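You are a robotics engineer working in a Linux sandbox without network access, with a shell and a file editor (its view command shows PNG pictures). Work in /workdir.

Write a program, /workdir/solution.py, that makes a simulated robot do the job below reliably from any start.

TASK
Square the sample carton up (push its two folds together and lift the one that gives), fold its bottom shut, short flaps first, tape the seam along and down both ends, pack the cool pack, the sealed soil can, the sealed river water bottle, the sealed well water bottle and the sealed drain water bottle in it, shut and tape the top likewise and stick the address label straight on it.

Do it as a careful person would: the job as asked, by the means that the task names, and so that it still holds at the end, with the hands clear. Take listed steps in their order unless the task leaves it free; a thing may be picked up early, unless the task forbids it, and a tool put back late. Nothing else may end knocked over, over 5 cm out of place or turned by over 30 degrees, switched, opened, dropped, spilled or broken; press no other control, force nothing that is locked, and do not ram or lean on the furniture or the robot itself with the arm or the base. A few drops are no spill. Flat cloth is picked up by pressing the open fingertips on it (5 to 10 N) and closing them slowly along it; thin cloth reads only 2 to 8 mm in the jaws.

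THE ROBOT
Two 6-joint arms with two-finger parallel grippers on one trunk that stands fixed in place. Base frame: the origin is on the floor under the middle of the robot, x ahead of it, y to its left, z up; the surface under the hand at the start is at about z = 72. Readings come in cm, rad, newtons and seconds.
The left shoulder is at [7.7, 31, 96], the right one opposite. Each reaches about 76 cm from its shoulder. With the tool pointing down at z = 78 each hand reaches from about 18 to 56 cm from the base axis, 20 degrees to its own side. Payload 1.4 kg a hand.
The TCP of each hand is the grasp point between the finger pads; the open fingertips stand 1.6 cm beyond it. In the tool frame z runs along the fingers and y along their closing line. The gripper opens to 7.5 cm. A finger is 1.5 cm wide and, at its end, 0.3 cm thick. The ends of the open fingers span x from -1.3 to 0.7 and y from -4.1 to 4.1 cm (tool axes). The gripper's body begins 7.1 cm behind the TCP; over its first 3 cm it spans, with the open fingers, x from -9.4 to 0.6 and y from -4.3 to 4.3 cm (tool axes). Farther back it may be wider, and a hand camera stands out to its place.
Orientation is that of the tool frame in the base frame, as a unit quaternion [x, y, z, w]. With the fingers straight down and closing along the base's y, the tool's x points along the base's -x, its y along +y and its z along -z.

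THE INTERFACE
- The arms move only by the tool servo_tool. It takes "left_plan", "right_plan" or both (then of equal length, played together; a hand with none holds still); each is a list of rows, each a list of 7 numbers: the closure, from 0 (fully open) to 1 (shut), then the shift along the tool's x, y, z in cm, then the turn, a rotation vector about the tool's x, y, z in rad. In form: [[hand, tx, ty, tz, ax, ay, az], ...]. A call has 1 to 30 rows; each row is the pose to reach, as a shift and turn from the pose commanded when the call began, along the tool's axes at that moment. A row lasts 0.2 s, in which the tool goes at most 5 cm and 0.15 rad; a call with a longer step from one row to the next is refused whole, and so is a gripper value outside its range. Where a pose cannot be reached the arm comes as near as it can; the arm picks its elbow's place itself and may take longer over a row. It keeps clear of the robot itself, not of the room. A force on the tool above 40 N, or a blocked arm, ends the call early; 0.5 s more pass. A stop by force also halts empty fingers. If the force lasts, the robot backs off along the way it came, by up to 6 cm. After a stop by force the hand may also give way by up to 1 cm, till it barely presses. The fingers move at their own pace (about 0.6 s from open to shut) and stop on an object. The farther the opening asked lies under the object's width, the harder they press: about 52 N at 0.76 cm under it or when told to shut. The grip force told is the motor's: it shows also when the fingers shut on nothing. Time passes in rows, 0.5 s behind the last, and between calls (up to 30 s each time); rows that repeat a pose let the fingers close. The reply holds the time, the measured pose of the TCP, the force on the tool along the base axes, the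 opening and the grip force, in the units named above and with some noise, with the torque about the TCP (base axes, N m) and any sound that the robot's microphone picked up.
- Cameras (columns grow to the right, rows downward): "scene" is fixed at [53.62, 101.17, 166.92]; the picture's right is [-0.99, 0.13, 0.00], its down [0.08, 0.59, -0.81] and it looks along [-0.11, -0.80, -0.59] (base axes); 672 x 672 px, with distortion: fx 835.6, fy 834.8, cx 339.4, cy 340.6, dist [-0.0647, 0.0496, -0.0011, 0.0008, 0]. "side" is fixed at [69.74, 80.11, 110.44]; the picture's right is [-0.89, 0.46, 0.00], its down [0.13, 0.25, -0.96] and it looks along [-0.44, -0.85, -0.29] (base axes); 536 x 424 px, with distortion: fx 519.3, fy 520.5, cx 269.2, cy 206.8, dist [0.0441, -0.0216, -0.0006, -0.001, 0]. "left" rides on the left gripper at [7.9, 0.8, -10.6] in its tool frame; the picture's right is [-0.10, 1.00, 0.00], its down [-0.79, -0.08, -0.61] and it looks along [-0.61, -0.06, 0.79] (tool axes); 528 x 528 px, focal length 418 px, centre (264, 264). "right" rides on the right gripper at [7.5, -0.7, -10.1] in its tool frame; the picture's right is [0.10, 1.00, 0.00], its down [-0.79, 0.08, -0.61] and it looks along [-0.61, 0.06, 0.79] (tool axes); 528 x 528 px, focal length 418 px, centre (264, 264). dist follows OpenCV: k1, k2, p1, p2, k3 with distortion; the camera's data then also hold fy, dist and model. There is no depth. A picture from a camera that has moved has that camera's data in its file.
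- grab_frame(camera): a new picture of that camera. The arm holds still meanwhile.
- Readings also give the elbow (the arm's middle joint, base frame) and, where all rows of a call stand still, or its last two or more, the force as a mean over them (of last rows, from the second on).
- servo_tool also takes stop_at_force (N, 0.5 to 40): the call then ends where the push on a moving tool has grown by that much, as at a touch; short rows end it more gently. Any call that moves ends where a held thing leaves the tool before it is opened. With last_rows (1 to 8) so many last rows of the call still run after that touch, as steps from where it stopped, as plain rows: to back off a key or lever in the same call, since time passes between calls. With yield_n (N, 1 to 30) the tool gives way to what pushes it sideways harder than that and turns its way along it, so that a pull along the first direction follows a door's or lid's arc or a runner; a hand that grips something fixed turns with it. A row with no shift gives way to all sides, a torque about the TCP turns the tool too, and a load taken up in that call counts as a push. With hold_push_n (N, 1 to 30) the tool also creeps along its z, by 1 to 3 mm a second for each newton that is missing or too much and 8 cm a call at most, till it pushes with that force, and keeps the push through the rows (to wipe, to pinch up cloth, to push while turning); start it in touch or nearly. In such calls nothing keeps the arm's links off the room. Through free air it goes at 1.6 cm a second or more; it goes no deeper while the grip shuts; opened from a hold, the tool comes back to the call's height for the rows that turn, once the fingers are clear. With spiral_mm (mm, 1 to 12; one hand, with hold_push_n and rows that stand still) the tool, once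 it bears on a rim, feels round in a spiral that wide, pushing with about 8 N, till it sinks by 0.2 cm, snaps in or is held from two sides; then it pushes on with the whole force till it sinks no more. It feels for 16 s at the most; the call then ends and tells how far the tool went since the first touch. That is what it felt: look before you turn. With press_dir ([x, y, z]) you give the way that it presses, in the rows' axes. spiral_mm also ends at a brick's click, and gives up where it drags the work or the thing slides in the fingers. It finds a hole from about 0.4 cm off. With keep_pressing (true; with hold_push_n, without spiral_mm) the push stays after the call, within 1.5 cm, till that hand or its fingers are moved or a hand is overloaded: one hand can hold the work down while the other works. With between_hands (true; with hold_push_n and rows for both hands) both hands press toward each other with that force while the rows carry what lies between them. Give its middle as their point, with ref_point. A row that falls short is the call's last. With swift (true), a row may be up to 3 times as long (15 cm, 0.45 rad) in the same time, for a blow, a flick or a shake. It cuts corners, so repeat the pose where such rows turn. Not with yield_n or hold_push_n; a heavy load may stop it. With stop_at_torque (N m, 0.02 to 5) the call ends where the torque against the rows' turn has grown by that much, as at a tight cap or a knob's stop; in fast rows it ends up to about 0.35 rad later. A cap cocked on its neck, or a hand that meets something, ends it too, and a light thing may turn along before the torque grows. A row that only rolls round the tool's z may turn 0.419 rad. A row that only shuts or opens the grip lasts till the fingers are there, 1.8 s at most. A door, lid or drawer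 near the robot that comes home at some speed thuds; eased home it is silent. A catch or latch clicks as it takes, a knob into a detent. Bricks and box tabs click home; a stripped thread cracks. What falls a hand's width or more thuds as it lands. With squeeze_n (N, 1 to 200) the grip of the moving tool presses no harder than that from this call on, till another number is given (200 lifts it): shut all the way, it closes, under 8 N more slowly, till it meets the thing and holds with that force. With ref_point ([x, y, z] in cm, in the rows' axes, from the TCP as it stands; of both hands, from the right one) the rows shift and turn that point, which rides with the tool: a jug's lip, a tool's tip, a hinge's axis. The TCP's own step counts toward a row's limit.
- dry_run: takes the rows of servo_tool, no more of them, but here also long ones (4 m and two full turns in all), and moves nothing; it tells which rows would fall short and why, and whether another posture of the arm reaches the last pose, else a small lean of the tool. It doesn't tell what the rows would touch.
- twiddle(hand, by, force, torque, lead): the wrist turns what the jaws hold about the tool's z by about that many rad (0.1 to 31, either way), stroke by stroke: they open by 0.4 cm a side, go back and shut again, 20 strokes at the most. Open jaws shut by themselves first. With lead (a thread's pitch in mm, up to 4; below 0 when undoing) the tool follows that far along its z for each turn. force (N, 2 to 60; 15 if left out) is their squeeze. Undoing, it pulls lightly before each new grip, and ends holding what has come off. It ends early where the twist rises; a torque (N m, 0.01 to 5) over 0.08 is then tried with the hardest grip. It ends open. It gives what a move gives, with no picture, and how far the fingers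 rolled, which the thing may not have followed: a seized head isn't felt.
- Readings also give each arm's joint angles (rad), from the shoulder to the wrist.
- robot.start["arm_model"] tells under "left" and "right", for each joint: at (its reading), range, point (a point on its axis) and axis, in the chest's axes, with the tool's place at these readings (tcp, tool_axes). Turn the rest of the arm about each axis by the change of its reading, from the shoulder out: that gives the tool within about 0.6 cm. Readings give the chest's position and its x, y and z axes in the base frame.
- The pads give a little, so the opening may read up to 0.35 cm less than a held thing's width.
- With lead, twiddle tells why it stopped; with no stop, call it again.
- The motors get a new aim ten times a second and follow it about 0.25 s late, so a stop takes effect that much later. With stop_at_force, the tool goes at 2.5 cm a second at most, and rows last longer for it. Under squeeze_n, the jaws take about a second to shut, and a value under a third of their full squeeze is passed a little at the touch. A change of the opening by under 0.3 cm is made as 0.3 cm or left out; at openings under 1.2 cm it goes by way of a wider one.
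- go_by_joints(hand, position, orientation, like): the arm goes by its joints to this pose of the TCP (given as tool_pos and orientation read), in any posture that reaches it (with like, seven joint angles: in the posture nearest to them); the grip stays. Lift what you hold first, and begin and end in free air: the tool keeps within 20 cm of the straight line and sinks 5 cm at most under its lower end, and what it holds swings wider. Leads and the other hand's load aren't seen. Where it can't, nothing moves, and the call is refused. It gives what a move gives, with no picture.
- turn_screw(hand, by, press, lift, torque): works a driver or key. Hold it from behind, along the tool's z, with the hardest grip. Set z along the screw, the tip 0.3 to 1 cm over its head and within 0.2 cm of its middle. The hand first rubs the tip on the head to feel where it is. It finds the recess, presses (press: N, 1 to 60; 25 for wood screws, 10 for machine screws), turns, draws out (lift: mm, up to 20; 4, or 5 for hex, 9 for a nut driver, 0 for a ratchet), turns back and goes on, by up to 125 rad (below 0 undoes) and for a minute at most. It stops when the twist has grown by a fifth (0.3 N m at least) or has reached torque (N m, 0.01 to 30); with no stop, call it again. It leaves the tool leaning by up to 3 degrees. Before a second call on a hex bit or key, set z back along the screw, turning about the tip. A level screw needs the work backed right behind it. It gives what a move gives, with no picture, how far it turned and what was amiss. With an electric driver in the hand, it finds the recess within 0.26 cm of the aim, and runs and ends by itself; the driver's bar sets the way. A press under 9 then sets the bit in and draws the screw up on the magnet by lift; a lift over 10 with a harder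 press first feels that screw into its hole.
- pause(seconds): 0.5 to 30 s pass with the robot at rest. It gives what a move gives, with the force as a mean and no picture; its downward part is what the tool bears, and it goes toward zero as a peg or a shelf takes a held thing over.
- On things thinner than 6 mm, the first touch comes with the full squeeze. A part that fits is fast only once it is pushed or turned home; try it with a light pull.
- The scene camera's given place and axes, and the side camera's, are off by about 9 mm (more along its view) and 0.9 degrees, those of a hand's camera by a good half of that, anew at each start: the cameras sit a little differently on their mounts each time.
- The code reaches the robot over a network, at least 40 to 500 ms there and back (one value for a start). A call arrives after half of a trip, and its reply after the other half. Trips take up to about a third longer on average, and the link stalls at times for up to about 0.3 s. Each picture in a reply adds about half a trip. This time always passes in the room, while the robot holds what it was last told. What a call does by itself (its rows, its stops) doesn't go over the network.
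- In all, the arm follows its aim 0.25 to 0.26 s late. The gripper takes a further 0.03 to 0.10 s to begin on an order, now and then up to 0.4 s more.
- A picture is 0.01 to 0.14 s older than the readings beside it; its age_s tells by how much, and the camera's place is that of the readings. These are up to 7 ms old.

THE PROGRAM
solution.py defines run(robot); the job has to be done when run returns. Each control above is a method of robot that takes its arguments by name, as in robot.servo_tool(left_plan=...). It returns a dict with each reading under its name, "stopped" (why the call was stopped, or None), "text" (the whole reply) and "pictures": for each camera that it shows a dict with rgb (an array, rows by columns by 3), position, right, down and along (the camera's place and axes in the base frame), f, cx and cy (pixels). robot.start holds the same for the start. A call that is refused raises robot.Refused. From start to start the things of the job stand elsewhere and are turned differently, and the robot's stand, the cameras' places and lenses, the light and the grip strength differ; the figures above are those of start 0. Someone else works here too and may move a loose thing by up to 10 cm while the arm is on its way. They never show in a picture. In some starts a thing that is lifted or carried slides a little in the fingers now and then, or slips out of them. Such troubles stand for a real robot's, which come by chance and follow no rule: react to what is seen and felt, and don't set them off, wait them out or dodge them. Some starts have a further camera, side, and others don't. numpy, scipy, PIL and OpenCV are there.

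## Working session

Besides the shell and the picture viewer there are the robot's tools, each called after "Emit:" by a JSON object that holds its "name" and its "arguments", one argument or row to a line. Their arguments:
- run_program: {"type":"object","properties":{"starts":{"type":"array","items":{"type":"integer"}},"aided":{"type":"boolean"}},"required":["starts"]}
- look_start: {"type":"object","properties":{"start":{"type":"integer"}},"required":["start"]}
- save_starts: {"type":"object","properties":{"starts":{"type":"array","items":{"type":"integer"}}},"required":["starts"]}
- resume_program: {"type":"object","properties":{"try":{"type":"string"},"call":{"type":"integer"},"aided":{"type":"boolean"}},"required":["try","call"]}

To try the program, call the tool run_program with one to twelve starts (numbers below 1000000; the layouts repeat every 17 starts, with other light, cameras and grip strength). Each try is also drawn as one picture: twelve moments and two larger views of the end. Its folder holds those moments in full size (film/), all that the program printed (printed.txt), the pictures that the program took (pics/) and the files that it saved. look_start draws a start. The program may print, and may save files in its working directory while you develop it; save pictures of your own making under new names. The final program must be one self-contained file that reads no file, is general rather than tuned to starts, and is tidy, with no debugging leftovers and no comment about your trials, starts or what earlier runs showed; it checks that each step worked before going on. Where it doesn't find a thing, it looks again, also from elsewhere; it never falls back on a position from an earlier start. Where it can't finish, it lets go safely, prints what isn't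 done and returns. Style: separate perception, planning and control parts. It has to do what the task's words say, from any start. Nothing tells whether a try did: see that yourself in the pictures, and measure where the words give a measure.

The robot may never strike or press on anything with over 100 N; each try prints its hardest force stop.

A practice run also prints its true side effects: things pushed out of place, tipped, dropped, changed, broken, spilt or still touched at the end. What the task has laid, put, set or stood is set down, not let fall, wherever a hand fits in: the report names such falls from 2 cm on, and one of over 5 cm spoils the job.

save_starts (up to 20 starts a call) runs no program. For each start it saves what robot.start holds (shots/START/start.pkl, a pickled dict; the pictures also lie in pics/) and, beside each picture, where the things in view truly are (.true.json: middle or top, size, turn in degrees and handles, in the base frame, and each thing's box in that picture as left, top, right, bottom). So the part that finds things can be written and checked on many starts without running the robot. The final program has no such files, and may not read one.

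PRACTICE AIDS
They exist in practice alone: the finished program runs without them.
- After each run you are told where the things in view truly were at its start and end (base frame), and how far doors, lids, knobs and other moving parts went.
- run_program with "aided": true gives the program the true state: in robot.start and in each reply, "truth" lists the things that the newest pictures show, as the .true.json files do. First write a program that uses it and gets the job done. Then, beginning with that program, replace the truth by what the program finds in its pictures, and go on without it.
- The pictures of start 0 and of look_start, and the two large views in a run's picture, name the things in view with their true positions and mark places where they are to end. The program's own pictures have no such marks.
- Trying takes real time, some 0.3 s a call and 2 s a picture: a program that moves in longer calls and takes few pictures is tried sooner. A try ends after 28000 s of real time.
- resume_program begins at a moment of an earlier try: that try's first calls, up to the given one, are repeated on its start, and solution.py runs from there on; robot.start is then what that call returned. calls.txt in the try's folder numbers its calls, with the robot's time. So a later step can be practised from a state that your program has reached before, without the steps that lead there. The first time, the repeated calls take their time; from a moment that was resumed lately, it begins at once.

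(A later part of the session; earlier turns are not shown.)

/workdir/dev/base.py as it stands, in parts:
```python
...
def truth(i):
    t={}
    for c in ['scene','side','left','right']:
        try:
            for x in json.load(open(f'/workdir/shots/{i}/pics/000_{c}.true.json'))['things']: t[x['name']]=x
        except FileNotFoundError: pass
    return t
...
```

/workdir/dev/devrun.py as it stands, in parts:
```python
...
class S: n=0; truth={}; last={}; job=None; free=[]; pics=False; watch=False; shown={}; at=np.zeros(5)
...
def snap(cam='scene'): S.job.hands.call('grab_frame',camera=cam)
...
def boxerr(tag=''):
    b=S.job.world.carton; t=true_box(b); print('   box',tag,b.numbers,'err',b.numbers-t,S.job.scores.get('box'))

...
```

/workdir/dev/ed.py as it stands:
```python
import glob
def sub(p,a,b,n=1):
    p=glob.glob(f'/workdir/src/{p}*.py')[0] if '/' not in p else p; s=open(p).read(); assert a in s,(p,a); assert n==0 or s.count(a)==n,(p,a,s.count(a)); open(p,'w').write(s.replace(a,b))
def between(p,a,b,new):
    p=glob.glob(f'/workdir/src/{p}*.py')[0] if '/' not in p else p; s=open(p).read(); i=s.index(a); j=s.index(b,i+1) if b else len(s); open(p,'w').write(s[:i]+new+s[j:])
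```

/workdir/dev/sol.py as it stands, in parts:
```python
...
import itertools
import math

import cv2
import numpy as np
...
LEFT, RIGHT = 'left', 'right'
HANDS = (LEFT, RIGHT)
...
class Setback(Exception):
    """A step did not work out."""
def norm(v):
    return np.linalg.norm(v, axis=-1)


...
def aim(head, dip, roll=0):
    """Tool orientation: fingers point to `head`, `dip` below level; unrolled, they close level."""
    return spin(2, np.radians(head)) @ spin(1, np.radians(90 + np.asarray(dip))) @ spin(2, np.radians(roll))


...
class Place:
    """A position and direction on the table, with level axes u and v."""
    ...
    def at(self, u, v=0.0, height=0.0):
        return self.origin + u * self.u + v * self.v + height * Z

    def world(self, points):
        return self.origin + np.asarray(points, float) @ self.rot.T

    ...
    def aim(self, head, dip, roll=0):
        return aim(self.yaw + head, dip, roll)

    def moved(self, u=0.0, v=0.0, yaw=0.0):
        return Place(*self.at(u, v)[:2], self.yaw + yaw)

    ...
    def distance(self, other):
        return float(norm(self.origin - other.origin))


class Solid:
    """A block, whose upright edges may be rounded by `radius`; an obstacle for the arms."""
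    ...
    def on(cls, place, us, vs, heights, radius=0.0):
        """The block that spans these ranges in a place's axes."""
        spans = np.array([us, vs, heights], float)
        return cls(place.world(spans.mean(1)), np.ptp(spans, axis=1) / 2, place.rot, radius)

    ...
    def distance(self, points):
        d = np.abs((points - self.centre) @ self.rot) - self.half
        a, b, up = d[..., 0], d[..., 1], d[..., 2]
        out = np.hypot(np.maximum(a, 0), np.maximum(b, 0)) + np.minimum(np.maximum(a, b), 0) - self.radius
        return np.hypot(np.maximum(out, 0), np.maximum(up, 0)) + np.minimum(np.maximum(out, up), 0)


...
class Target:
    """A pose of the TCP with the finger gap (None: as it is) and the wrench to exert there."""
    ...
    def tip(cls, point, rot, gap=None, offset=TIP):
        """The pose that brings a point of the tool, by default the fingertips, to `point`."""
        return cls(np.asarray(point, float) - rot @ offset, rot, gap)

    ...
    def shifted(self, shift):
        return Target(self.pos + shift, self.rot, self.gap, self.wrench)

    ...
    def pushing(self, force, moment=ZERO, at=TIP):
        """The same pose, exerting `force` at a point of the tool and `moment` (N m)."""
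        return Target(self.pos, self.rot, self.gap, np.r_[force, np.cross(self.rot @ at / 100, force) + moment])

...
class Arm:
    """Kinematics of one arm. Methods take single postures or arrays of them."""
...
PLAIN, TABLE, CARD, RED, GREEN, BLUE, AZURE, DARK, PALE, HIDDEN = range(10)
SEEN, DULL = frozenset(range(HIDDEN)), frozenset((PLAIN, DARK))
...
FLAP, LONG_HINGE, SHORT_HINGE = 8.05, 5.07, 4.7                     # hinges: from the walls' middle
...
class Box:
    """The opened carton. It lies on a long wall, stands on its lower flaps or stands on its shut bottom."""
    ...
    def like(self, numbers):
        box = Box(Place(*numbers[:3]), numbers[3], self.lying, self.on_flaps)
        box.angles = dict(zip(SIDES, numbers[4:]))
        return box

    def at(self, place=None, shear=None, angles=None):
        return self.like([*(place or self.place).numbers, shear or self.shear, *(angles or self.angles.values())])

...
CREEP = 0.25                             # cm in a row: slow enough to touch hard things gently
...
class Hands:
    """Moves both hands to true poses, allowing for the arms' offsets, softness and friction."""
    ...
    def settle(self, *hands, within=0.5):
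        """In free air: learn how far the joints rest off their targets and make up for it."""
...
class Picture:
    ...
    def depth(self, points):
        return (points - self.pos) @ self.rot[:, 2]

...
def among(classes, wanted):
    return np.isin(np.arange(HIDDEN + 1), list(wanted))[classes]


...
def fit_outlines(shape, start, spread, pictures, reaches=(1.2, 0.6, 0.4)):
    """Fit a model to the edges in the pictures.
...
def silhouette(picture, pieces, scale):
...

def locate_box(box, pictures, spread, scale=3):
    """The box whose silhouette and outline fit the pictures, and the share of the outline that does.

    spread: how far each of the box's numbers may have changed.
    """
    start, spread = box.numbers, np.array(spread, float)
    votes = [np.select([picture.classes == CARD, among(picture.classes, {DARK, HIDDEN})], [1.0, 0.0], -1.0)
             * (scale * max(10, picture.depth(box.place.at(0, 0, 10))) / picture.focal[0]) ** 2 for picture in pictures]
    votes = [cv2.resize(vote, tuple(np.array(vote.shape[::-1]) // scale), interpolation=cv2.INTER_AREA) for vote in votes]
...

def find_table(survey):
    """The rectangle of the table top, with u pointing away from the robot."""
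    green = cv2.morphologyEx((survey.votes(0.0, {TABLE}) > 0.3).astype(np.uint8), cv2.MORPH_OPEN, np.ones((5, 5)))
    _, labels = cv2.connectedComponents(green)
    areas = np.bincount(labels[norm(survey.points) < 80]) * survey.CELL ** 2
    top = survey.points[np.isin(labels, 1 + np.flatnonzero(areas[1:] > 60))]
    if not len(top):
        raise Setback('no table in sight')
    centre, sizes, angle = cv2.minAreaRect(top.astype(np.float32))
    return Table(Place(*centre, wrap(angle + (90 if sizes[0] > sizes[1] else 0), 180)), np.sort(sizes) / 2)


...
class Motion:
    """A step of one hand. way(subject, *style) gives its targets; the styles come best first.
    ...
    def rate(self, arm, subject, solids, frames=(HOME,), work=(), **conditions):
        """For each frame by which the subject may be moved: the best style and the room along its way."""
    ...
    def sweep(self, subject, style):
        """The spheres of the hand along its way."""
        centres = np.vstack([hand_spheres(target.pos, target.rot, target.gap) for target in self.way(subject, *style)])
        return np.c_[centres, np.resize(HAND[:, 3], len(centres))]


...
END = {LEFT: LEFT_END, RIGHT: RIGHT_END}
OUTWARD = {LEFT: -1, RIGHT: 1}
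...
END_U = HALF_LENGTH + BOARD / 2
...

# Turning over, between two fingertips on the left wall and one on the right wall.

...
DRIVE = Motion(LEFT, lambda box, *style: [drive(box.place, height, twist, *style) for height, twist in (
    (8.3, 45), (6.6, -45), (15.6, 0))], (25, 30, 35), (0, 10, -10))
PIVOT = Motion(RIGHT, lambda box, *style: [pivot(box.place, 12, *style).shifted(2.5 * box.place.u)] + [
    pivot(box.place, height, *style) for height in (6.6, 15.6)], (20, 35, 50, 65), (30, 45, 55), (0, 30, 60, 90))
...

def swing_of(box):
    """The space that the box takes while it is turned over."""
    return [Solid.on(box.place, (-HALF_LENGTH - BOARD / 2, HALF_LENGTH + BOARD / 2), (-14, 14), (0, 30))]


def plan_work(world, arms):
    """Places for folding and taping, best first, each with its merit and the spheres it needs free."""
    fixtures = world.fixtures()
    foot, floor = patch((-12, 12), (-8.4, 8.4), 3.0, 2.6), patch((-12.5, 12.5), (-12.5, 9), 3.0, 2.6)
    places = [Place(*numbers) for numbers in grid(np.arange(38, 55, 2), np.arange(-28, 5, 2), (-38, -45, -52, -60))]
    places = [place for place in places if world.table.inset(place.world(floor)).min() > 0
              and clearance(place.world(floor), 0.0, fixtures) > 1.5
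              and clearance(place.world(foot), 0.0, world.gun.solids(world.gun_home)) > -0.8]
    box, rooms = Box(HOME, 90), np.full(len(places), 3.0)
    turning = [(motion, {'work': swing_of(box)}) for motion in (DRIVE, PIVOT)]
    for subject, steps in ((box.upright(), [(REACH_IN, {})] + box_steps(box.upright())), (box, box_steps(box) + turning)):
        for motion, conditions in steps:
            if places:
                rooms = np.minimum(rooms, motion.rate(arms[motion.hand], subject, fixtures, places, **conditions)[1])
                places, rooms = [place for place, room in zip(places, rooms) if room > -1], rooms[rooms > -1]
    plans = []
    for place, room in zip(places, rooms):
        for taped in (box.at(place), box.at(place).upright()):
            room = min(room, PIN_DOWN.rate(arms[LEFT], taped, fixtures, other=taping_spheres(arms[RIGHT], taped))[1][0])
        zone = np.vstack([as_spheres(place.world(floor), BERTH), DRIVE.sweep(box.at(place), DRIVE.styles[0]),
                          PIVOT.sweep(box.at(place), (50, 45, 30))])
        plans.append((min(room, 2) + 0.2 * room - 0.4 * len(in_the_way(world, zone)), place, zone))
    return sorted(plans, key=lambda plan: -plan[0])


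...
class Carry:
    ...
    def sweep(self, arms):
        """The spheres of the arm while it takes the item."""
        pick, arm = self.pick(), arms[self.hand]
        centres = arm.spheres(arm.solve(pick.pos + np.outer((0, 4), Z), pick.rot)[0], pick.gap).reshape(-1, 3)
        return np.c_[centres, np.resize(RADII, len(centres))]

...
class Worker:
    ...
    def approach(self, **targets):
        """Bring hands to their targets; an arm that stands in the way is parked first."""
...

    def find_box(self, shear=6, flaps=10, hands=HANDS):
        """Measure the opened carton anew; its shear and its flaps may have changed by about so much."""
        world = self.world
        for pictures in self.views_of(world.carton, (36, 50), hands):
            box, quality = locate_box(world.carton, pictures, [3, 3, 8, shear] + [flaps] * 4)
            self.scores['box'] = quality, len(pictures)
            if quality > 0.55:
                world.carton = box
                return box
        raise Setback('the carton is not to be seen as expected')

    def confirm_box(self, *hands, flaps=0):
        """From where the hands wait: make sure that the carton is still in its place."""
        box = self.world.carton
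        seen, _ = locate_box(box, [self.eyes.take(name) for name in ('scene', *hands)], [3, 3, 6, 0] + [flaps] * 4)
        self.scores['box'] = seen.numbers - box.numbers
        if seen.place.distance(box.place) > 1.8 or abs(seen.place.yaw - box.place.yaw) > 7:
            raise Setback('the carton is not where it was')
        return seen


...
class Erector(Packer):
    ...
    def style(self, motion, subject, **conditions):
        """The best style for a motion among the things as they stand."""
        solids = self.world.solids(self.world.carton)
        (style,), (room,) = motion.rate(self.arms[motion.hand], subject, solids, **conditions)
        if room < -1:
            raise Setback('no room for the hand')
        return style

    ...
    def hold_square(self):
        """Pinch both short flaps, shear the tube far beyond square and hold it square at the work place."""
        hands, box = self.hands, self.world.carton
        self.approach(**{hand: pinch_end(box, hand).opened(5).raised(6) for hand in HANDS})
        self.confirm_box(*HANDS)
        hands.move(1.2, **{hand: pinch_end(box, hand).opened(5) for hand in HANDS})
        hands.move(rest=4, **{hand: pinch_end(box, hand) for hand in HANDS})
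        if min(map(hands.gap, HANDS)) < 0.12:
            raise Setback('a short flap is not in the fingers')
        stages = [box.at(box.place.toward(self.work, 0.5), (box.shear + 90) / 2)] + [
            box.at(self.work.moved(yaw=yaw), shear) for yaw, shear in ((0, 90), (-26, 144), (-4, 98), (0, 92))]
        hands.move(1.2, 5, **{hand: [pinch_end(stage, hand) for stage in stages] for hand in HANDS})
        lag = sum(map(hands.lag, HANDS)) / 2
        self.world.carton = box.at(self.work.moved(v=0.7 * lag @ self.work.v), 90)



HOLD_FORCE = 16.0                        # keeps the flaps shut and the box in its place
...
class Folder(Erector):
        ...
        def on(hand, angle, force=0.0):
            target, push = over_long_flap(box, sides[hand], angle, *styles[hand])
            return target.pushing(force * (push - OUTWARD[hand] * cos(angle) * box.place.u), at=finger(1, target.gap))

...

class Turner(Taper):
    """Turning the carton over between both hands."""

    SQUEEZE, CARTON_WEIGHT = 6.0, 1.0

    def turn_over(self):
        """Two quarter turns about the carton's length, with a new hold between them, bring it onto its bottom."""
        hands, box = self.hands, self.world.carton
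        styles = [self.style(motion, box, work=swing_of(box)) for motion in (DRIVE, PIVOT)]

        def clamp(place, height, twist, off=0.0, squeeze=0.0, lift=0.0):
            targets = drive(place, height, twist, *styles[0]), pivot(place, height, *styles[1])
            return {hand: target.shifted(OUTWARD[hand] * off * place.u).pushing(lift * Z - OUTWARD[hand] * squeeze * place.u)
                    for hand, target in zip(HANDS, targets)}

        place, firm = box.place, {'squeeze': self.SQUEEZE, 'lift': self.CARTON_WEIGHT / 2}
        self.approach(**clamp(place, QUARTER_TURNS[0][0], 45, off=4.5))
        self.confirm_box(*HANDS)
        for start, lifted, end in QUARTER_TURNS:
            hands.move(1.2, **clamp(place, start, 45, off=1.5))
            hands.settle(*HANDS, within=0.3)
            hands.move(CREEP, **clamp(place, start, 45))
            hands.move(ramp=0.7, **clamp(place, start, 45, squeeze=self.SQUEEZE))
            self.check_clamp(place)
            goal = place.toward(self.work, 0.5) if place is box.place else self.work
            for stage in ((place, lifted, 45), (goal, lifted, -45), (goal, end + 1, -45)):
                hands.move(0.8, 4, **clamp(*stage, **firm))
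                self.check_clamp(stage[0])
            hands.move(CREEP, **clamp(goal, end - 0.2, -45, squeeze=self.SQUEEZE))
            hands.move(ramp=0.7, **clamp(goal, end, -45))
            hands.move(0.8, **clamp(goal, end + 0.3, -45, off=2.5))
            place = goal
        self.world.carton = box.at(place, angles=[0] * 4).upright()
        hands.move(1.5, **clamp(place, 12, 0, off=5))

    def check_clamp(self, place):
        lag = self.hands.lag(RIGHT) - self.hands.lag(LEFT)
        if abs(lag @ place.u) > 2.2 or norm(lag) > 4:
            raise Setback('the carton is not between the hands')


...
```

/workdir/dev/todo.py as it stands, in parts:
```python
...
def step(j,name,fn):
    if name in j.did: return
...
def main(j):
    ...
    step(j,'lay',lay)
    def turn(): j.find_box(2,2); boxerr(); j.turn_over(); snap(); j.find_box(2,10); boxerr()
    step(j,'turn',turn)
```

```bash
cd /workdir/dev; python3 - <<'EOF'
from ed import *
between('d_',"def locate_box(","def find_table(",'''def climb(score, moves):
    """The sum of whole and part moves that gives the best score, and that score."""
    steps = np.zeros(moves.shape[1])
    best = score(steps)
    for size in (1, 0.5, 0.25, 0.12):
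        for _ in range(8):
            before = best
            for move in np.vstack([moves, -moves]) * size:
                trial = score(steps + move)
                if trial > best:
                    best, steps = trial, steps + move
            if best == before:
                break
    return steps, best


def locate_box(guesses, pictures, spread, scale=3):
    """The box whose silhouette and outline fit the pictures, and the share of the outline that does.

    spread: how far each of a guess's numbers may be off.
    """
    spread, middle = np.array(spread, float), guesses[0].place.at(0, 0, 10)
    votes = [np.select([picture.classes == CARD, among(picture.classes, {DARK, HIDDEN})], [1.0, 0.0], -1.0)
             * (scale * max(10, picture.depth(middle)) / picture.focal[0]) ** 2 for picture in pictures]
    votes = [cv2.resize(vote, tuple(np.array(vote.shape[::-1]) // scale), interpolation=cv2.INTER_AREA) for vote in votes]

    def area(guess, steps):
        pieces = np.array(guess.like(guess.numbers + steps * spread).pieces())
        return sum((vote * silhouette(picture, pieces, scale)).sum()
                   for picture, vote in zip(pictures, votes)) - 2 * steps @ steps

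    fits = [(guess, *climb(partial(area, guess), np.eye(len(spread))[spread > 0])) for guess in guesses]
    box, steps, _ = max(fits, key=lambda fit: fit[2])
    numbers, quality = fit_outlines(lambda trial: [(box.like(trial).pieces(), {CARD}, SEEN - {CARD, DARK})],
                                    box.numbers + steps * spread, spread / 2, pictures)
    return box.like(numbers), quality


''')
sub('a_',"import math\n","import math\nfrom functools import partial\n")
sub('j_',"def find_box(self, shear=6, flaps=10, hands=HANDS):","def find_box(self, shear=6, flaps=10, hands=HANDS, or_else=()):")
sub('j_',"locate_box(world.carton, pictures,","locate_box([world.carton, *or_else], pictures,")
sub('j_',"locate_box(box, [","locate_box([box], [")
between('f_',"# Turning over, between",None,'''# Turning over. The box is taken between a fingertip on each end wall, beside its centre of mass, and swings round.


def quarter_turn(box):
    """The fingertips' way across the box, as (v, height), while its far side goes under."""
    if box.lying:
        return (-SHORT_HINGE, 7.7), (-4.7, 13.2), (-0.7, 9.95)
    return (-4.0, 11.85), (-1.0, 17.7), (0.0, 12.35)


def after_quarter_turn(box):
    if box.lying:
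        return Box(box.place, 90, on_flaps=False)
    return Box(box.place.moved(v=1.3), 90, lying=True, on_flaps=False)


def pivot(place, hand, v, height, head, dip, roll):
    sign = OUTWARD[hand]
    return Target.tip(place.at(sign * (END_U + 0.3), v, height), place.aim(END[hand] + 180 - sign * head, dip, sign * roll), 0)


def turn_over(hand):
    def way(box, *style):
        stops = quarter_turn(box) + quarter_turn(after_quarter_turn(box))[:1]
        return [pivot(box.place, hand, *stop, *style).shifted(OUTWARD[hand] * off * box.place.u)
                for stop, off in zip(stops, (3, 0, 0, 0))]
    return way


def swing_of(box):
    """The space that the box takes while it is turned over."""
    return [Solid.on(box.place, (-END_U, END_U), (-15, 14), (0, 30))]


TURN_OVER = {hand: Motion(hand, turn_over(hand), (0, 20, 35, 50, 65), (22, 30, 45, 55), (0, 30, 60, 90, -60))
             for hand in HANDS}
''')
between('g_layout',"def swing_of(box):","def plan_work","")
sub('g_layout',"for motion in (DRIVE, PIVOT)]","for motion in TURN_OVER.values()]")
sub('g_layout',"""BERTH), DRIVE.sweep(box.at(place), DRIVE.styles[0]),
                          PIVOT.sweep(box.at(place), (50, 45, 30))])""","""BERTH), TURN_OVER[LEFT].sweep(box.at(place), (0, 22, 0)),
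                          TURN_OVER[RIGHT].sweep(box.at(place), (50, 45, 30))])""")
open('../src/o_turn.py','w').write('''

class Turner(Taper):
    """Turning the carton over between both hands."""

    SQUEEZE, CARTON_WEIGHT = 6.0, 1.0

    def turn_over(self):
        """Quarter turns about its length bring the carton from its flaps onto its shut bottom."""
        for _ in range(5):
            box = self.world.carton
            if not box.lying and not box.on_flaps:
                return
            self.swing(box)
            self.find_box(1, 8, or_else=[box])
        raise Setback('the carton does not turn over')

    def swing(self, box):
        hands, standing = self.hands, Box(box.place, 90)
        styles = {hand: self.style(TURN_OVER[hand], standing, work=swing_of(standing)) for hand in HANDS}

        def clamp(place, stop, off=0.0, squeeze=0.0, lift=0.0):
            return {hand: pivot(place, hand, *stop, *styles[hand]).shifted(sign * off * place.u)
                    .pushing(lift * Z - sign * squeeze * place.u) for hand, sign in OUTWARD.items()}

        start, top, end = quarter_turn(box)
        self.approach(**clamp(box.place, start, off=4.5))
        self.confirm_box(*HANDS)
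        hands.move(1.2, **clamp(box.place, start, off=1.5))
        hands.settle(*HANDS, within=0.3)
        hands.move(CREEP, **clamp(box.place, start))
        hands.move(ramp=0.7, **clamp(box.place, start, squeeze=self.SQUEEZE))
        for place, stop in ((box.place, top), (self.work, np.add(end, (0, 1)))):
            self.check_clamp()
            hands.move(0.5, 3, rest=3, **clamp(place, stop, squeeze=self.SQUEEZE, lift=self.CARTON_WEIGHT / 2))
        hands.move(CREEP, **clamp(self.work, np.add(end, (0, -0.3)), squeeze=self.SQUEEZE))
        hands.move(ramp=0.7, **clamp(self.work, end))
        hands.move(0.8, **clamp(self.work, end, off=4.5))
        self.world.carton = after_quarter_turn(box.at(self.work))

    def check_clamp(self):
        lag = self.hands.lag(RIGHT) - self.hands.lag(LEFT)
        if abs(lag @ self.world.carton.place.u) > 2.5 or norm(lag) > 4:
            raise Setback('the carton is not between the hands')
''')
sub('./todo.py',"j.turn_over(); snap(); j.find_box(2,10); boxerr()","j.turn_over(); snap(); boxerr()")
EOF
./build; cd ..; cat > tmp/f7.py <<'EOF'
import sys; sys.path.insert(0,'/workdir/dev')
from sol import *
for W in (Place(42,-12,-60),Place(42,-20,-52),Place(40,-22,-60),Place(44,-22,-60)):
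    b=Box(W,90); print(W.numbers,[TURN_OVER[h].rate(Arm(h),b,[],work=swing_of(b)) for h in HANDS])
EOF
python3 tmp/f7.py
```

```text
[ 42. -12. -60.] [([(0, 22, 0)], array([3.38446045])), ([(35, 22, 30)], array([3.05386684]))]
[ 42. -20. -52.] [([(0, 55, 90)], array([2.71944708])), ([(50, 30, 30)], array([2.6953787]))]
[ 40. -22. -60.] [([(20, 55, 90)], array([2.96382755])), ([(50, 22, 30)], array([3.26971791]))]
[ 44. -22. -60.] [([(0, 22, 0)], array([3.38446045])), ([(50, 22, 30)], array([3.26971791]))]
```

Emit:
{"name": "resume_program", "arguments": {
  "try": "092_start0",
  "call": 292,
  "aided": true
}}

```text
start 0: the program ran to its end; ended at 839 s after 36 calls; force stops 0; side effects: none; picture: runs/094_start0/film.png
truly, at the start (base frame, cm): sample carton middle [33.1, -17.5, 72.2], turned -135.0 degrees; cool pack middle [42.3, 8.6, 73.2], turned 6.0 degrees; sample carton inside top [29.9, -14.4, 80.3], turned -135.0 degrees; sealed soil can middle [56.1, 17.0, 73.6], turned 168.0 degrees; sealed river water bottle middle [47.8, 19.6, 75.8], turned -160.0 degrees; sealed well water bottle middle [51.8, 4.6, 75.8], turned -162.0 degrees; sealed drain water bottle middle [63.6, 8.0, 75.8], turned 31.0 degrees; address label middle [61.7, -6.6, 79.5], turned -135.0 degrees; sample carton left top flap middle [41.8, -21.2, 72.8], turned to 0.0 degrees (shut 90.0, open 0.0); sample carton front top flap middle [39.5, -24.0, 72.2], turned to 0.0 degrees (shut 90.0, open 0.0); sample carton left wall middle [35.6, -15.1, 72.8], turned to 2.0 degrees (shut 90.0, open 0.0); sample carton back top flap middle [28.2, -35.3, 73.1], turned to 0.0 degrees (shut 90.0, open 0.0); sample carton left bottom flap middle [29.4, -8.9, 72.8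], turned to 0.0 degrees (shut 90.0, open 0.0); sample carton back wall middle [21.8, -28.8, 73.1], turned to 178.0 degrees (shut 90.0, open 0.0); sample carton front bottom flap middle [26.6, -11.1, 72.2], turned to 0.0 degrees (shut 90.0, open 0.0); sample carton back bottom flap middle [15.3, -22.4, 73.1], turned to 0.0 degrees (shut 90.0, open 0.0)
truly, at the end (base frame, cm): sample carton middle [49.2, -8.3, 88.5], turned -71.0 degrees; cool pack middle [64.6, -33.7, 73.2], turned 41.0 degrees; sample carton inside top [53.4, -6.9, 80.4], turned -71.0 degrees; sealed soil can middle [56.1, 17.0, 73.6], turned 168.0 degrees; sealed river water bottle middle [47.8, 19.6, 75.8], turned -160.0 degrees; sealed well water bottle middle [48.0, 13.6, 75.8], turned -166.0 degrees; sealed drain water bottle middle [63.6, 8.0, 75.8], turned 31.0 degrees; address label middle [61.7, -6.6, 79.5], turned -135.0 degrees; sample carton right top flap middle [44.7, -22.2, 80.4], turned to 1.0 degrees (shut 90.0, open 0.0); sample carton front top flap middle [40.5, -11.3, 88.5], turned to 0.6 degrees (shut 90.0, open 0.0); sample carton left top flap middle [37.1, -0.1, 80.3], turned to -0.3 degrees (shut 90.0, open 0.0); sample carton right wall middle [53.0, -19.4, 80.3], turned to 89.6 degrees (shut 90.0, open 0.0); sample carton left wall middle [45.4, 2.7, 80.3], turned to 89.6 degrees (shut 90.0, open 0.0); sample carton back top flap middle [40.6, -11.4, 72.2], turned to 0.2 degrees (shut 90.0, open 0.0); sample carton front bottom flap middle [54.0, -6.7, 84.5], turned to 90.2 degrees (shut 90.0, open 0.0); sample carton left bottom flap middle [51.2, 0.4, 80.4], turned to 89.9 degrees (shut 90.0, open 0.0)
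truly, parts that move: sample carton left top flap turns from 90 (shut) to 0 (open) degrees: 0 at the start, -1 to 2.7 on the way, -0.3 at the end; sample carton front top flap turns from 90 (shut) to 0 (open) degrees: 0 at the start, 0 to 0.6 on the way, 0.6 at the end; sample carton left wall turns from 90 (shut) to 0 (open) degrees: 2 at the start, 2 to 89.6 on the way, 89.6 at the end; sample carton back top flap turns from 90 (shut) to 0 (open) degrees: 0 at the start, 0 to 0.2 on the way, 0.2 at the end; sample carton left bottom flap turns from 90 (shut) to 0 (open) degrees: 0 at the start, 0 to 90 on the way, 89.9 at the end; sample carton back wall turns from 90 (shut) to 0 (open) degrees: 178 at the start, 90.4 to 178 on the way, 90.4 at the end; sample carton front bottom flap turns from 90 (shut) to 0 (open) degrees: 0 at the start, 0 to 90.2 on the way, 90.2 at the end; sample carton back bottom flap turns from 90 (shut) to 0 (open) degrees: 0 at the start, 0 to 90.3 on the way, 90.2 at the end
ABORT   File "/workdir/dev/sol.py", line 2775, in swing
    self.check_clamp()
    ~~~~~~~~~~~~~~~~^^
  File "/workdir/dev/sol.py", line 2785, in check_clamp
    raise Setback('the carton is not between the hands')
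sol.Setback: the carton is not between the hands
```

```bash
cd /workdir; cut -c1-170 runs/094_start0/log.txt | sed -n '2,44p'; grep -n "^def pivot" -A3 src/f_*.py
```

```text
#294 look_at:2172 R 33,-21,110 e0.3,-0.1,-0.0 a1 g7.5 
   T [36.1, -16.8, 85.1] yaw -55 tilt 90 | Bb=90 Bw=90 Fb=90 Lb=90 Lw=90 Rb=90 Rw=90
   box  [ 42.1 -12.6 -56.2  91.1  90.   91.9  90.   90. ] err [-0.8 -0.4 -1.2  1.5  0.   1.6 -0.  -0.2] (np.float64(0.8752997601918465), 2)
#296 approach:2145 L 29,-1,84 e-0.8,-0.1,-1.2 a2 g0.0 
#297 approach:2145 L 29,-1,84 e-0.0,0.3,-0.2 a1 g0.0 
#298 approach:2145 R 48,-29,85 e0.2,0.4,0.3 a1 g0.0 
#299 approach:2145 R 48,-29,84 e0.3,0.3,0.4 a1 g0.0 
#300 approach:2145 R 48,-29,84 e0.0,0.1,-0.1 a0 g0.0 
#304 swing:2770 L 31,-3,84 e0.3,0.2,0.1 a0 g0.0 | R 46,-26,84 e-0.1,0.1,-0.6 a1 g0.0 
#305 swing:2771 L 31,-3,84 e0.1,-0.0,0.0 a0 g0.0 | R 46,-26,84 e-0.1,0.1,-0.2 a1 g0.0 
#306 swing:2772 L 32,-5,84 e-0.1,0.0,0.2 a0 g0.0 | R 46,-25,84 e-0.1,0.0,-0.2 a0 g0.0 
#307 swing:2773 L 32,-5,84 e0.1,-0.2,0.3 a1 g0.0 F3,-5,0 | R 46,-25,84 e-0.3,0.3,0.1 a1 g0.0 F-3,5,0 
#308 swing:2776 L 34,-3,90 e0.3,-0.2,0.1 a1 g0.0 F3,-5,0 | R 48,-23,90 e-0.1,0.2,0.1 a1 g0.0 F-3,5,0 
   T [40.7, -13.6, 93.7] yaw -55 tilt 152 |
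#309 swing:2776 L 36,-1,85 e-0.1,-0.3,0.4 a1 g0.0 F3,-5,0 | R 48,-23,85 e-0.3,0.3,0.2 a1 g0.0 F-3,5,0 
   T [42.4, -11.7, 89.7] yaw -58 tilt 176 |
#310 swing:2777 L 36,-1,84 e0.1,-0.5,0.9 a2 g0.0 F3,-5,0 | R 48,-23,84 e0.1,0.3,0.4 a1 g0.0 F-3,5,0 
   T [43.0, -11.6, 88.7] yaw -58 tilt 179 |
#311 swing:2778 L 36,-1,84 e-0.2,0.1,0.1 a0 g0.0 | R 48,-23,84 e-0.1,0.2,0.1 a1 g0.0 
   T [42.9, -11.5, 88.5] yaw -58 tilt 180 |
#312 swing:2779 L 34,2,84 e-0.2,0.3,-0.1 a0 g0.0 | R 50,-26,84 e0.3,-0.1,0.6 a1 g0.0 
#314 look_at:2172 R 24,-19,108 e0.1,0.2,0.1 a1 g7.5 
#316 approach:2145 L 29,-1,80 e-0.5,0.3,-0.8 a2 g0.0 
#317 approach:2145 L 29,-1,80 e-0.1,0.1,-0.2 a0 g0.0 
#318 approach:2145 R 46,-29,80 e0.1,0.3,0.4 a1 g0.0 
#319 approach:2145 R 46,-29,80 e-0.2,0.4,0.1 a1 g0.0 
#323 swing:2770 L 31,-3,80 e-0.2,-0.2,-0.0 a0 g0.0 | R 45,-27,80 e0.0,0.1,-0.6 a0 g0.0 
#324 swing:2771 R 45,-27,80 e-0.3,0.2,-0.3 a1 g0.0 
#325 swing:2772 L 31,-5,80 e-0.2,-0.1,-0.1 a0 g0.0 | R 44,-26,80 e0.0,-0.1,-0.2 a1 g0.0 
#326 swing:2773 L 31,-5,80 e-0.2,-0.4,-0.0 a1 g0.0 F3,-5,0 | R 44,-26,80 e-0.5,0.5,0.1 a2 g0.0 F-3,5,0 
   T [42.9, -11.5, 88.6] yaw -59 tilt 180 | Lt=3 Rt=2
#327 swing:2776 L 31,-5,85 e1.1,-1.9,3.3 a7 g0.0 F3,-5,0 | R 44,-26,85 e-1.9,2.0,0.9 a8 g0.0 F-3,5,0 
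   T [49.2, -8.3, 88.5] yaw -71 tilt 180 | Lt=-0
ABORT   File "/workdir/dev/sol.py", line 2775, in swing
    self.check_clamp()
    ~~~~~~~~~~~~~~~~^^
  File "/workdir/dev/sol.py", line 2785, in check_clamp
    raise Setback('the carton is not between the hands')
sol.Setback: the carton is not between the hands

== checkpoint 328 end t=839
284:def pivot(place, hand, v, height, head, dip, roll):
285-    sign = OUTWARD[hand]
286-    return Target.tip(place.at(sign * (END_U + 0.3), v, height), place.aim(END[hand] + 180 - sign * head, dip, sign * roll), 0)
287-
```

```bash
cd /workdir/dev; python3 - <<'EOF'
from ed import *
sub('./todo.py',"    def turn(): j.find_box(2,2); boxerr(); j.turn_over(); snap(); boxerr()","""    def quarter(): j.find_box(2,2); b=w.carton; j.swing(b); j.find_box(1,8,or_else=[b]); print(w.carton.numbers,w.carton.lying,S.truth['carton'])
    step(j,'quarter',quarter)
    def turn():
        cc=j.check_clamp
        def c(): Hands.CALL_ROWS=2; snap(); snap('left')
        j.check_clamp=c
        try: j.turn_over(); snap(); boxerr()
        finally: del j.check_clamp""")
EOF
./build
```

```text
(no output)
```

Emit:
{"name": "resume_program", "arguments": {
  "try": "092_start0",
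  "call": 292,
  "aided": true
}}

```text
start 0: the program ran to its end; ended at 962 s after 145 calls; force stops 0; side effects: none; picture: runs/095_start0/film.png
truly, at the start (base frame, cm): sample carton middle [33.1, -17.5, 72.2], turned -135.0 degrees; cool pack middle [42.3, 8.6, 73.2], turned 6.0 degrees; sample carton inside top [29.9, -14.4, 80.3], turned -135.0 degrees; sealed soil can middle [56.1, 17.0, 73.6], turned 168.0 degrees; sealed river water bottle middle [47.8, 19.6, 75.8], turned -160.0 degrees; sealed well water bottle middle [51.8, 4.6, 75.8], turned -162.0 degrees; sealed drain water bottle middle [63.6, 8.0, 75.8], turned 31.0 degrees; address label middle [61.7, -6.6, 79.5], turned -135.0 degrees; sample carton left top flap middle [41.8, -21.2, 72.8], turned to 0.0 degrees (shut 90.0, open 0.0); sample carton front top flap middle [39.5, -24.0, 72.2], turned to 0.0 degrees (shut 90.0, open 0.0); sample carton left wall middle [35.6, -15.1, 72.8], turned to 2.0 degrees (shut 90.0, open 0.0); sample carton back top flap middle [28.2, -35.3, 73.1], turned to 0.0 degrees (shut 90.0, open 0.0); sample carton left bottom flap middle [29.4, -8.9, 72.8], turned to 0.0 degrees (shut 90.0, open 0.0); sample carton back wall middle [21.8, -28.8, 73.1], turned to 178.0 degrees (shut 90.0, open 0.0); sample carton front bottom flap middle [26.6, -11.1, 72.2], turned to 0.0 degrees (shut 90.0, open 0.0); sample carton back bottom flap middle [15.3, -22.4, 73.1], turned to 0.0 degrees (shut 90.0, open 0.0)
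truly, at the end (base frame, cm): sample carton middle [48.3, -9.2, 88.5], turned -54.0 degrees; cool pack middle [64.6, -33.7, 73.2], turned 41.0 degrees; sample carton inside top [51.9, -6.6, 80.4], turned -54.0 degrees; sealed soil can middle [56.1, 17.0, 73.6], turned 168.0 degrees; sealed river water bottle middle [47.8, 19.6, 75.8], turned -160.0 degrees; sealed well water bottle middle [48.0, 13.6, 75.8], turned -166.0 degrees; sealed drain water bottle middle [63.6, 8.0, 75.8], turned 31.0 degrees; address label middle [61.7, -6.6, 79.5], turned -135.0 degrees; sample carton left top flap middle [34.4, -4.9, 80.3], turned to -0.1 degrees (shut 90.0, open 0.0); sample carton left wall middle [41.5, 0.2, 80.3], turned to 89.6 degrees (shut 90.0, open 0.0); sample carton right wall middle [55.2, -18.8, 80.3], turned to 89.6 degrees (shut 90.0, open 0.0); sample carton right top flap middle [48.0, -23.8, 80.4], turned to 1.4 degrees (shut 90.0, open 0.0); sample carton left bottom flap middle [47.7, -0.4, 80.4], turned to 89.7 degrees (shut 90.0, open 0.0); sample carton front top flap middle [40.9, -14.6, 88.4], turned to 1.5 degrees (shut 90.0, open 0.0); label feeder middle [63.6, -8.4, 75.7], turned -135.0 degrees; sample carton front bottom flap middle [52.4, -6.3, 84.5], turned to 90.0 degrees (shut 90.0, open 0.0)
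truly, parts that move: sample carton left top flap turns from 90 (shut) to 0 (open) degrees: 0 at the start, -1 to 1.7 on the way, -0.1 at the end; sample carton front top flap turns from 90 (shut) to 0 (open) degrees: 0 at the start, 0 to 4.2 on the way, 1.5 at the end; sample carton left wall turns from 90 (shut) to 0 (open) degrees: 2 at the start, 2 to 89.6 on the way, 89.6 at the end; sample carton back top flap turns from 90 (shut) to 0 (open) degrees: 0 at the start, 0 to 0.2 on the way, 0.2 at the end; sample carton left bottom flap turns from 90 (shut) to 0 (open) degrees: 0 at the start, 0 to 90 on the way, 89.7 at the end; sample carton back wall turns from 90 (shut) to 0 (open) degrees: 178 at the start, 90.4 to 178 on the way, 90.4 at the end; sample carton front bottom flap turns from 90 (shut) to 0 (open) degrees: 0 at the start, 0 to 90.2 on the way, 90 at the end; sample carton back bottom flap turns from 90 (shut) to 0 (open) degrees: 0 at the start, 0 to 90.3 on the way, 89.9 at the end
ABORT   File "/workdir/dev/devrun.py", line 21, in send
    try: _send(s,rows,opt)
         ~~~~~^^^^^^^^^^^^
  File "/workdir/dev/sol.py", line 800, in send
    raise Stopped(trouble)
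sol.Stopped: right hand out of reach, approached as far as the arm can
```

```bash
cd /workdir; sed -n '/checkpoint .* quarter/,$p' runs/095_start0/log.txt | cut -c1-130 | sed 's/ F[-0-9,]*//g; s/g0.0//g' | sed -n '1,42p';  grep -B2 'checkpoint .* quarter' runs/095_start0/log.txt | cut -c1-250; ls runs/095_start0/pics | grep png | tr '\n' ' '
```

```text
== checkpoint 315 quarter t=811
#316 approach:2145 L 29,-1,80 e-0.9,0.3,-0.9 a2  
#317 approach:2145 L 29,-1,80 e0.4,0.2,0.1 a1  
#318 approach:2145 R 46,-29,80 e0.0,0.4,0.4 a1  
#319 approach:2145 R 46,-29,80 e-0.2,0.4,0.0 a1  
#323 swing:2770 L 31,-3,80 e0.1,-0.1,0.1 a0  | R 45,-27,80 e0.1,0.1,-0.6 a1  
#324 swing:2771 R 45,-27,80 e-0.1,-0.2,-0.2 a0  
#325 swing:2772 L 32,-4,80 e0.1,0.0,-0.0 a1  | R 44,-25,80 e-0.1,-0.2,-0.1 a0  
#326 swing:2773 L 32,-4,80 e0.3,-0.2,0.1 a1  | R 44,-25,80 e-0.5,0.3,0.2 a2  
   T [43.1, -11.5, 88.5] yaw -59 tilt 180 | Rt=3
#329 swing:2776 L 32,-4,81 e0.7,-0.7,1.3 a3  | R 44,-25,81 e-1.4,1.4,0.2 a5  
   T [49.2, -8.8, 88.5] yaw -69 tilt 180 | Rt=1
#330 swing:2776 L 32,-4,82 e1.3,-1.6,2.8 a7  | R 44,-25,82 e-2.2,1.8,0.5 a8  
   T [49.0, -8.4, 88.5] yaw -71 tilt 180 |
#331 swing:2776 L 32,-4,83 e1.3,-1.6,2.8 a7  | R 44,-25,83 e-2.1,1.9,0.7 a8  
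#332 swing:2776 L 32,-4,84 e1.4,-1.6,3.0 a7  | R 44,-25,84 e-2.0,1.9,0.7 a8  
#333 swing:2776 L 32,-4,85 e1.4,-1.8,3.3 a7  | R 44,-25,85 e-2.0,1.9,0.7 a8  
#334 swing:2776 L 32,-4,85 e1.4,-1.7,3.3 a7  | R 44,-25,85 e-1.9,1.9,0.8 a7  
#335 swing:2776 L 32,-4,85 e1.4,-1.7,3.3 a7  | R 44,-25,85 e-1.9,1.9,0.8 a7  
#338 swing:2776 L 32,-4,85 e1.5,-1.8,3.2 a7  | R 45,-25,85 e-1.7,1.8,1.2 a7  
#339 swing:2776 L 33,-3,84 e1.5,-1.8,3.3 a7  | R 45,-25,84 e-1.8,1.9,1.1 a7  
   T [49.3, -8.2, 88.5] yaw -72 tilt 180 |
#340 swing:2776 L 34,-3,84 e1.4,-1.8,3.3 a8  | R 46,-24,84 e-1.8,1.9,1.0 a7  
   T [49.8, -8.0, 88.5] yaw -74 tilt 180 |
#341 swing:2776 L 34,-3,84 e1.2,-1.8,3.3 a7  | R 47,-24,84 e-1.8,1.9,1.1 a7  
   T [50.0, -7.9, 88.5] yaw -76 tilt 180 |
#342 swing:2776 L 35,-2,83 e0.9,-1.7,3.1 a7  | R 47,-23,83 e-2.0,2.0,1.1 a7  
   T [50.1, -7.7, 88.6] yaw -78 tilt 180 |t=2
#343 swing:2776 L 35,-2,83 e0.8,-1.7,3.0 a7  | R 47,-23,83 e-1.9,2.0,1.1 a7  
#344 swing:2776 L 35,-2,83 e0.8,-1.7,3.0 a7  | R 47,-23,83 e-1.9,2.0,1.1 a7  
#345 swing:2777 L 35,-2,83 e0.9,-1.8,3.0 a7  | R 47,-23,83 e-1.6,2.0,1.2 a6  
   T [50.1, -7.6, 88.5] yaw -80 tilt 180 |
#346 swing:2777 L 35,-2,82 e0.9,-1.9,3.0 a7  | R 47,-23,82 e-1.8,2.1,1.0 a7  
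   T [50.1, -7.6, 88.5] yaw -80 tilt 180 |t=4
#347 swing:2777 L 35,-2,82 e0.9,-2.0,3.1 a8  | R 47,-23,82 e-2.0,2.1,0.7 a7  
#348 swing:2777 L 35,-2,82 e0.9,-2.0,3.1 a8  | R 47,-23,82 e-2.0,2.1,0.7 a7  
#349 swing:2778 L 35,-2,82 e0.9,-1.9,2.9 a7  | R 47,-23,82 e-1.9,1.9,0.5 a7  
#350 swing:2778 L 35,-2,82 e0.8,-1.5,2.1 a5  | R 47,-23,82 e-1.6,1.8,0.4 a6  
   T [50.1, -7.5, 88.5] yaw -81 tilt 180 |t=2
#351 swing:2778 L 35,-2,82 e0.7,-1.2,1.7 a5  | R 47,-23,82 e-1.0,1.2,0.3 a4  
#352 swing:2778 L 35,-2,82 e0.5,-0.6,0.8 a2  | R 47,-23,82 e-0.5,0.7,0.2 a2  
#353 swing:2778 L 35,-2,82 e0.4,-0.3,0.4 a1  | R 47,-23,82 e-0.2,0.5,-0.0 a1  
#314 look_at:2172 R 24,-19,108 e0.1,0.2,0.2 a1 g7.5 
[ 41.8 -12.6 -59.5  90.7   5.9   8.5  -0.5   8.4] True {'name': 'sample carton', 'centre': [43.0, -11.4, 88.5], 'size': [23.0, 10.1, 0.4], 'yaw': -58.0, 'tilt': 180, 'foot_top_z': [88.4, 88.7]}
== checkpoint 315 quarter t=811
352_scene.png 354_right.png 360_scene.png 361_left.png 362_right.png 372_scene.png 374_right.png 379_scene.png 380_left.png 381_right.png 386_scene.png 387_left.png 395_scene.png 396_left.png 417_scene.png 428_right.png 447_scene.png 448_left.png 449_right.png 462_scene.png 463_left.png 471_scene.png 472_left.png 496_scene.png 
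```

```bash
cd /workdir/dev; python3 - <<'EOF'
from ed import *
sub('f_',"return (-SHORT_HINGE, 7.7), (-4.7, 13.2), (-0.7, 9.95)","return (-3.6, 7.4), (-3.8, 12.2), (-1.0, 8.85)")
sub('o_',"SQUEEZE, CARTON_WEIGHT = 6.0","SQUEEZE, CARTON_WEIGHT = 5.0")
sub('o_',"""            self.swing(box)
            self.find_box(1, 8, or_else=[box])
""","""            felt = self.swing(box)
            seen = self.find_box(1, 2, or_else=[box])
            if seen.lying and felt.lying and seen.place.distance(felt.place) < 2:
                self.world.carton = felt
""")
sub('o_',"""        hands.move(0.8, **clamp(self.work, end, off=4.5))
        self.world.carton = after_quarter_turn(box.at(self.work))
""","""        lag = sum(map(hands.lag, HANDS)) / 2
        hands.move(0.8, **clamp(self.work, end, off=4.5))
        self.world.carton = after_quarter_turn(box.at(self.work.moved(v=lag @ self.work.v)))
        return self.world.carton
""")
sub('o_',"    def swing(self, box):\n",'''    def swing(self, box):
        """One quarter turn, which ends at the work place. Returns the box as the hands expect it."""
''')
between('./todo.py',"    def quarter():",None,"""    def turn(): j.find_box(2,2); boxerr(); j.turn_over(); snap(); boxerr()
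    step(j,'turn',turn)
""")
EOF
./build
```

```text
(no output)
```

Emit:
{"name": "resume_program", "arguments": {
  "try": "092_start0",
  "call": 292,
  "aided": true
}}

```text
start 0: the program ran to its end; ended at 986 s after 104 calls; force stops 0; side effects: none; picture: runs/096_start0/film.png
truly, at the start (base frame, cm): sample carton middle [33.1, -17.5, 72.2], turned -135.0 degrees; cool pack middle [42.3, 8.6, 73.2], turned 6.0 degrees; sample carton inside top [29.9, -14.4, 80.3], turned -135.0 degrees; sealed soil can middle [56.1, 17.0, 73.6], turned 168.0 degrees; sealed river water bottle middle [47.8, 19.6, 75.8], turned -160.0 degrees; sealed well water bottle middle [51.8, 4.6, 75.8], turned -162.0 degrees; sealed drain water bottle middle [63.6, 8.0, 75.8], turned 31.0 degrees; address label middle [61.7, -6.6, 79.5], turned -135.0 degrees; sample carton left top flap middle [41.8, -21.2, 72.8], turned to 0.0 degrees (shut 90.0, open 0.0); sample carton front top flap middle [39.5, -24.0, 72.2], turned to 0.0 degrees (shut 90.0, open 0.0); sample carton left wall middle [35.6, -15.1, 72.8], turned to 2.0 degrees (shut 90.0, open 0.0); sample carton back top flap middle [28.2, -35.3, 73.1], turned to 0.0 degrees (shut 90.0, open 0.0); sample carton left bottom flap middle [29.4, -8.9, 72.8], turned to 0.0 degrees (shut 90.0, open 0.0); sample carton back wall middle [21.8, -28.8, 73.1], turned to 178.0 degrees (shut 90.0, open 0.0); sample carton front bottom flap middle [26.6, -11.1, 72.2], turned to 0.0 degrees (shut 90.0, open 0.0); sample carton back bottom flap middle [15.3, -22.4, 73.1], turned to 0.0 degrees (shut 90.0, open 0.0)
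truly, at the end (base frame, cm): sample carton middle [44.7, -10.2, 88.5], turned -60.0 degrees; cool pack middle [64.6, -33.7, 73.2], turned 41.0 degrees; sample carton inside top [48.6, -7.9, 80.4], turned -60.0 degrees; sealed soil can middle [56.1, 17.0, 73.6], turned 168.0 degrees; sealed river water bottle middle [47.8, 19.6, 75.8], turned -160.0 degrees; sealed well water bottle middle [48.0, 13.6, 75.8], turned -166.0 degrees; sealed drain water bottle middle [63.6, 8.0, 75.8], turned 31.0 degrees; address label middle [61.7, -6.6, 79.5], turned -135.0 degrees; sample carton left wall middle [38.9, -0.1, 80.3], turned to 89.6 degrees (shut 90.0, open 0.0); sample carton left top flap middle [31.3, -4.5, 80.3], turned to -1.0 degrees (shut 90.0, open 0.0); sample carton left bottom flap middle [45.0, -1.3, 80.4], turned to 89.7 degrees (shut 90.0, open 0.0); sample carton front top flap middle [36.8, -14.8, 88.5], turned to 0.8 degrees (shut 90.0, open 0.0); sample carton front bottom flap middle [49.1, -7.6, 84.5], turned to 90.0 degrees (shut 90.0, open 0.0); sample carton back wall middle [44.8, -10.3, 72.2], turned to 90.4 degrees (shut 90.0, open 0.0); sample carton back top flap middle [36.9, -14.9, 72.2], turned to 0.8 degrees (shut 90.0, open 0.0); sample carton back bottom flap middle [49.2, -7.7, 76.2], turned to 89.8 degrees (shut 90.0, open 0.0)
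truly, parts that move: sample carton left top flap turns from 90 (shut) to 0 (open) degrees: 0 at the start, -1 to 0 on the way, -1 at the end; sample carton front top flap turns from 90 (shut) to 0 (open) degrees: 0 at the start, 0 to 0.8 on the way, 0.8 at the end; sample carton left wall turns from 90 (shut) to 0 (open) degrees: 2 at the start, 2 to 89.6 on the way, 89.6 at the end; sample carton back top flap turns from 90 (shut) to 0 (open) degrees: 0 at the start, 0 to 0.8 on the way, 0.8 at the end; sample carton left bottom flap turns from 90 (shut) to 0 (open) degrees: 0 at the start, 0 to 90 on the way, 89.7 at the end; sample carton back wall turns from 90 (shut) to 0 (open) degrees: 178 at the start, 90.4 to 178 on the way, 90.4 at the end; sample carton front bottom flap turns from 90 (shut) to 0 (open) degrees: 0 at the start, 0 to 90.2 on the way, 90 at the end; sample carton back bottom flap turns from 90 (shut) to 0 (open) degrees: 0 at the start, 0 to 90.3 on the way, 89.8 at the end
ABORT   File "/workdir/dev/todo.py", line 37, in turn
    def turn(): j.find_box(2,2); boxerr(); j.turn_over(); snap(); boxerr()
                                           ~~~~~~~~~~~^^
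  File "/workdir/dev/sol.py", line 2759, in turn_over
    raise Setback('the carton does not turn over')
sol.Setback: the carton does not turn over
```

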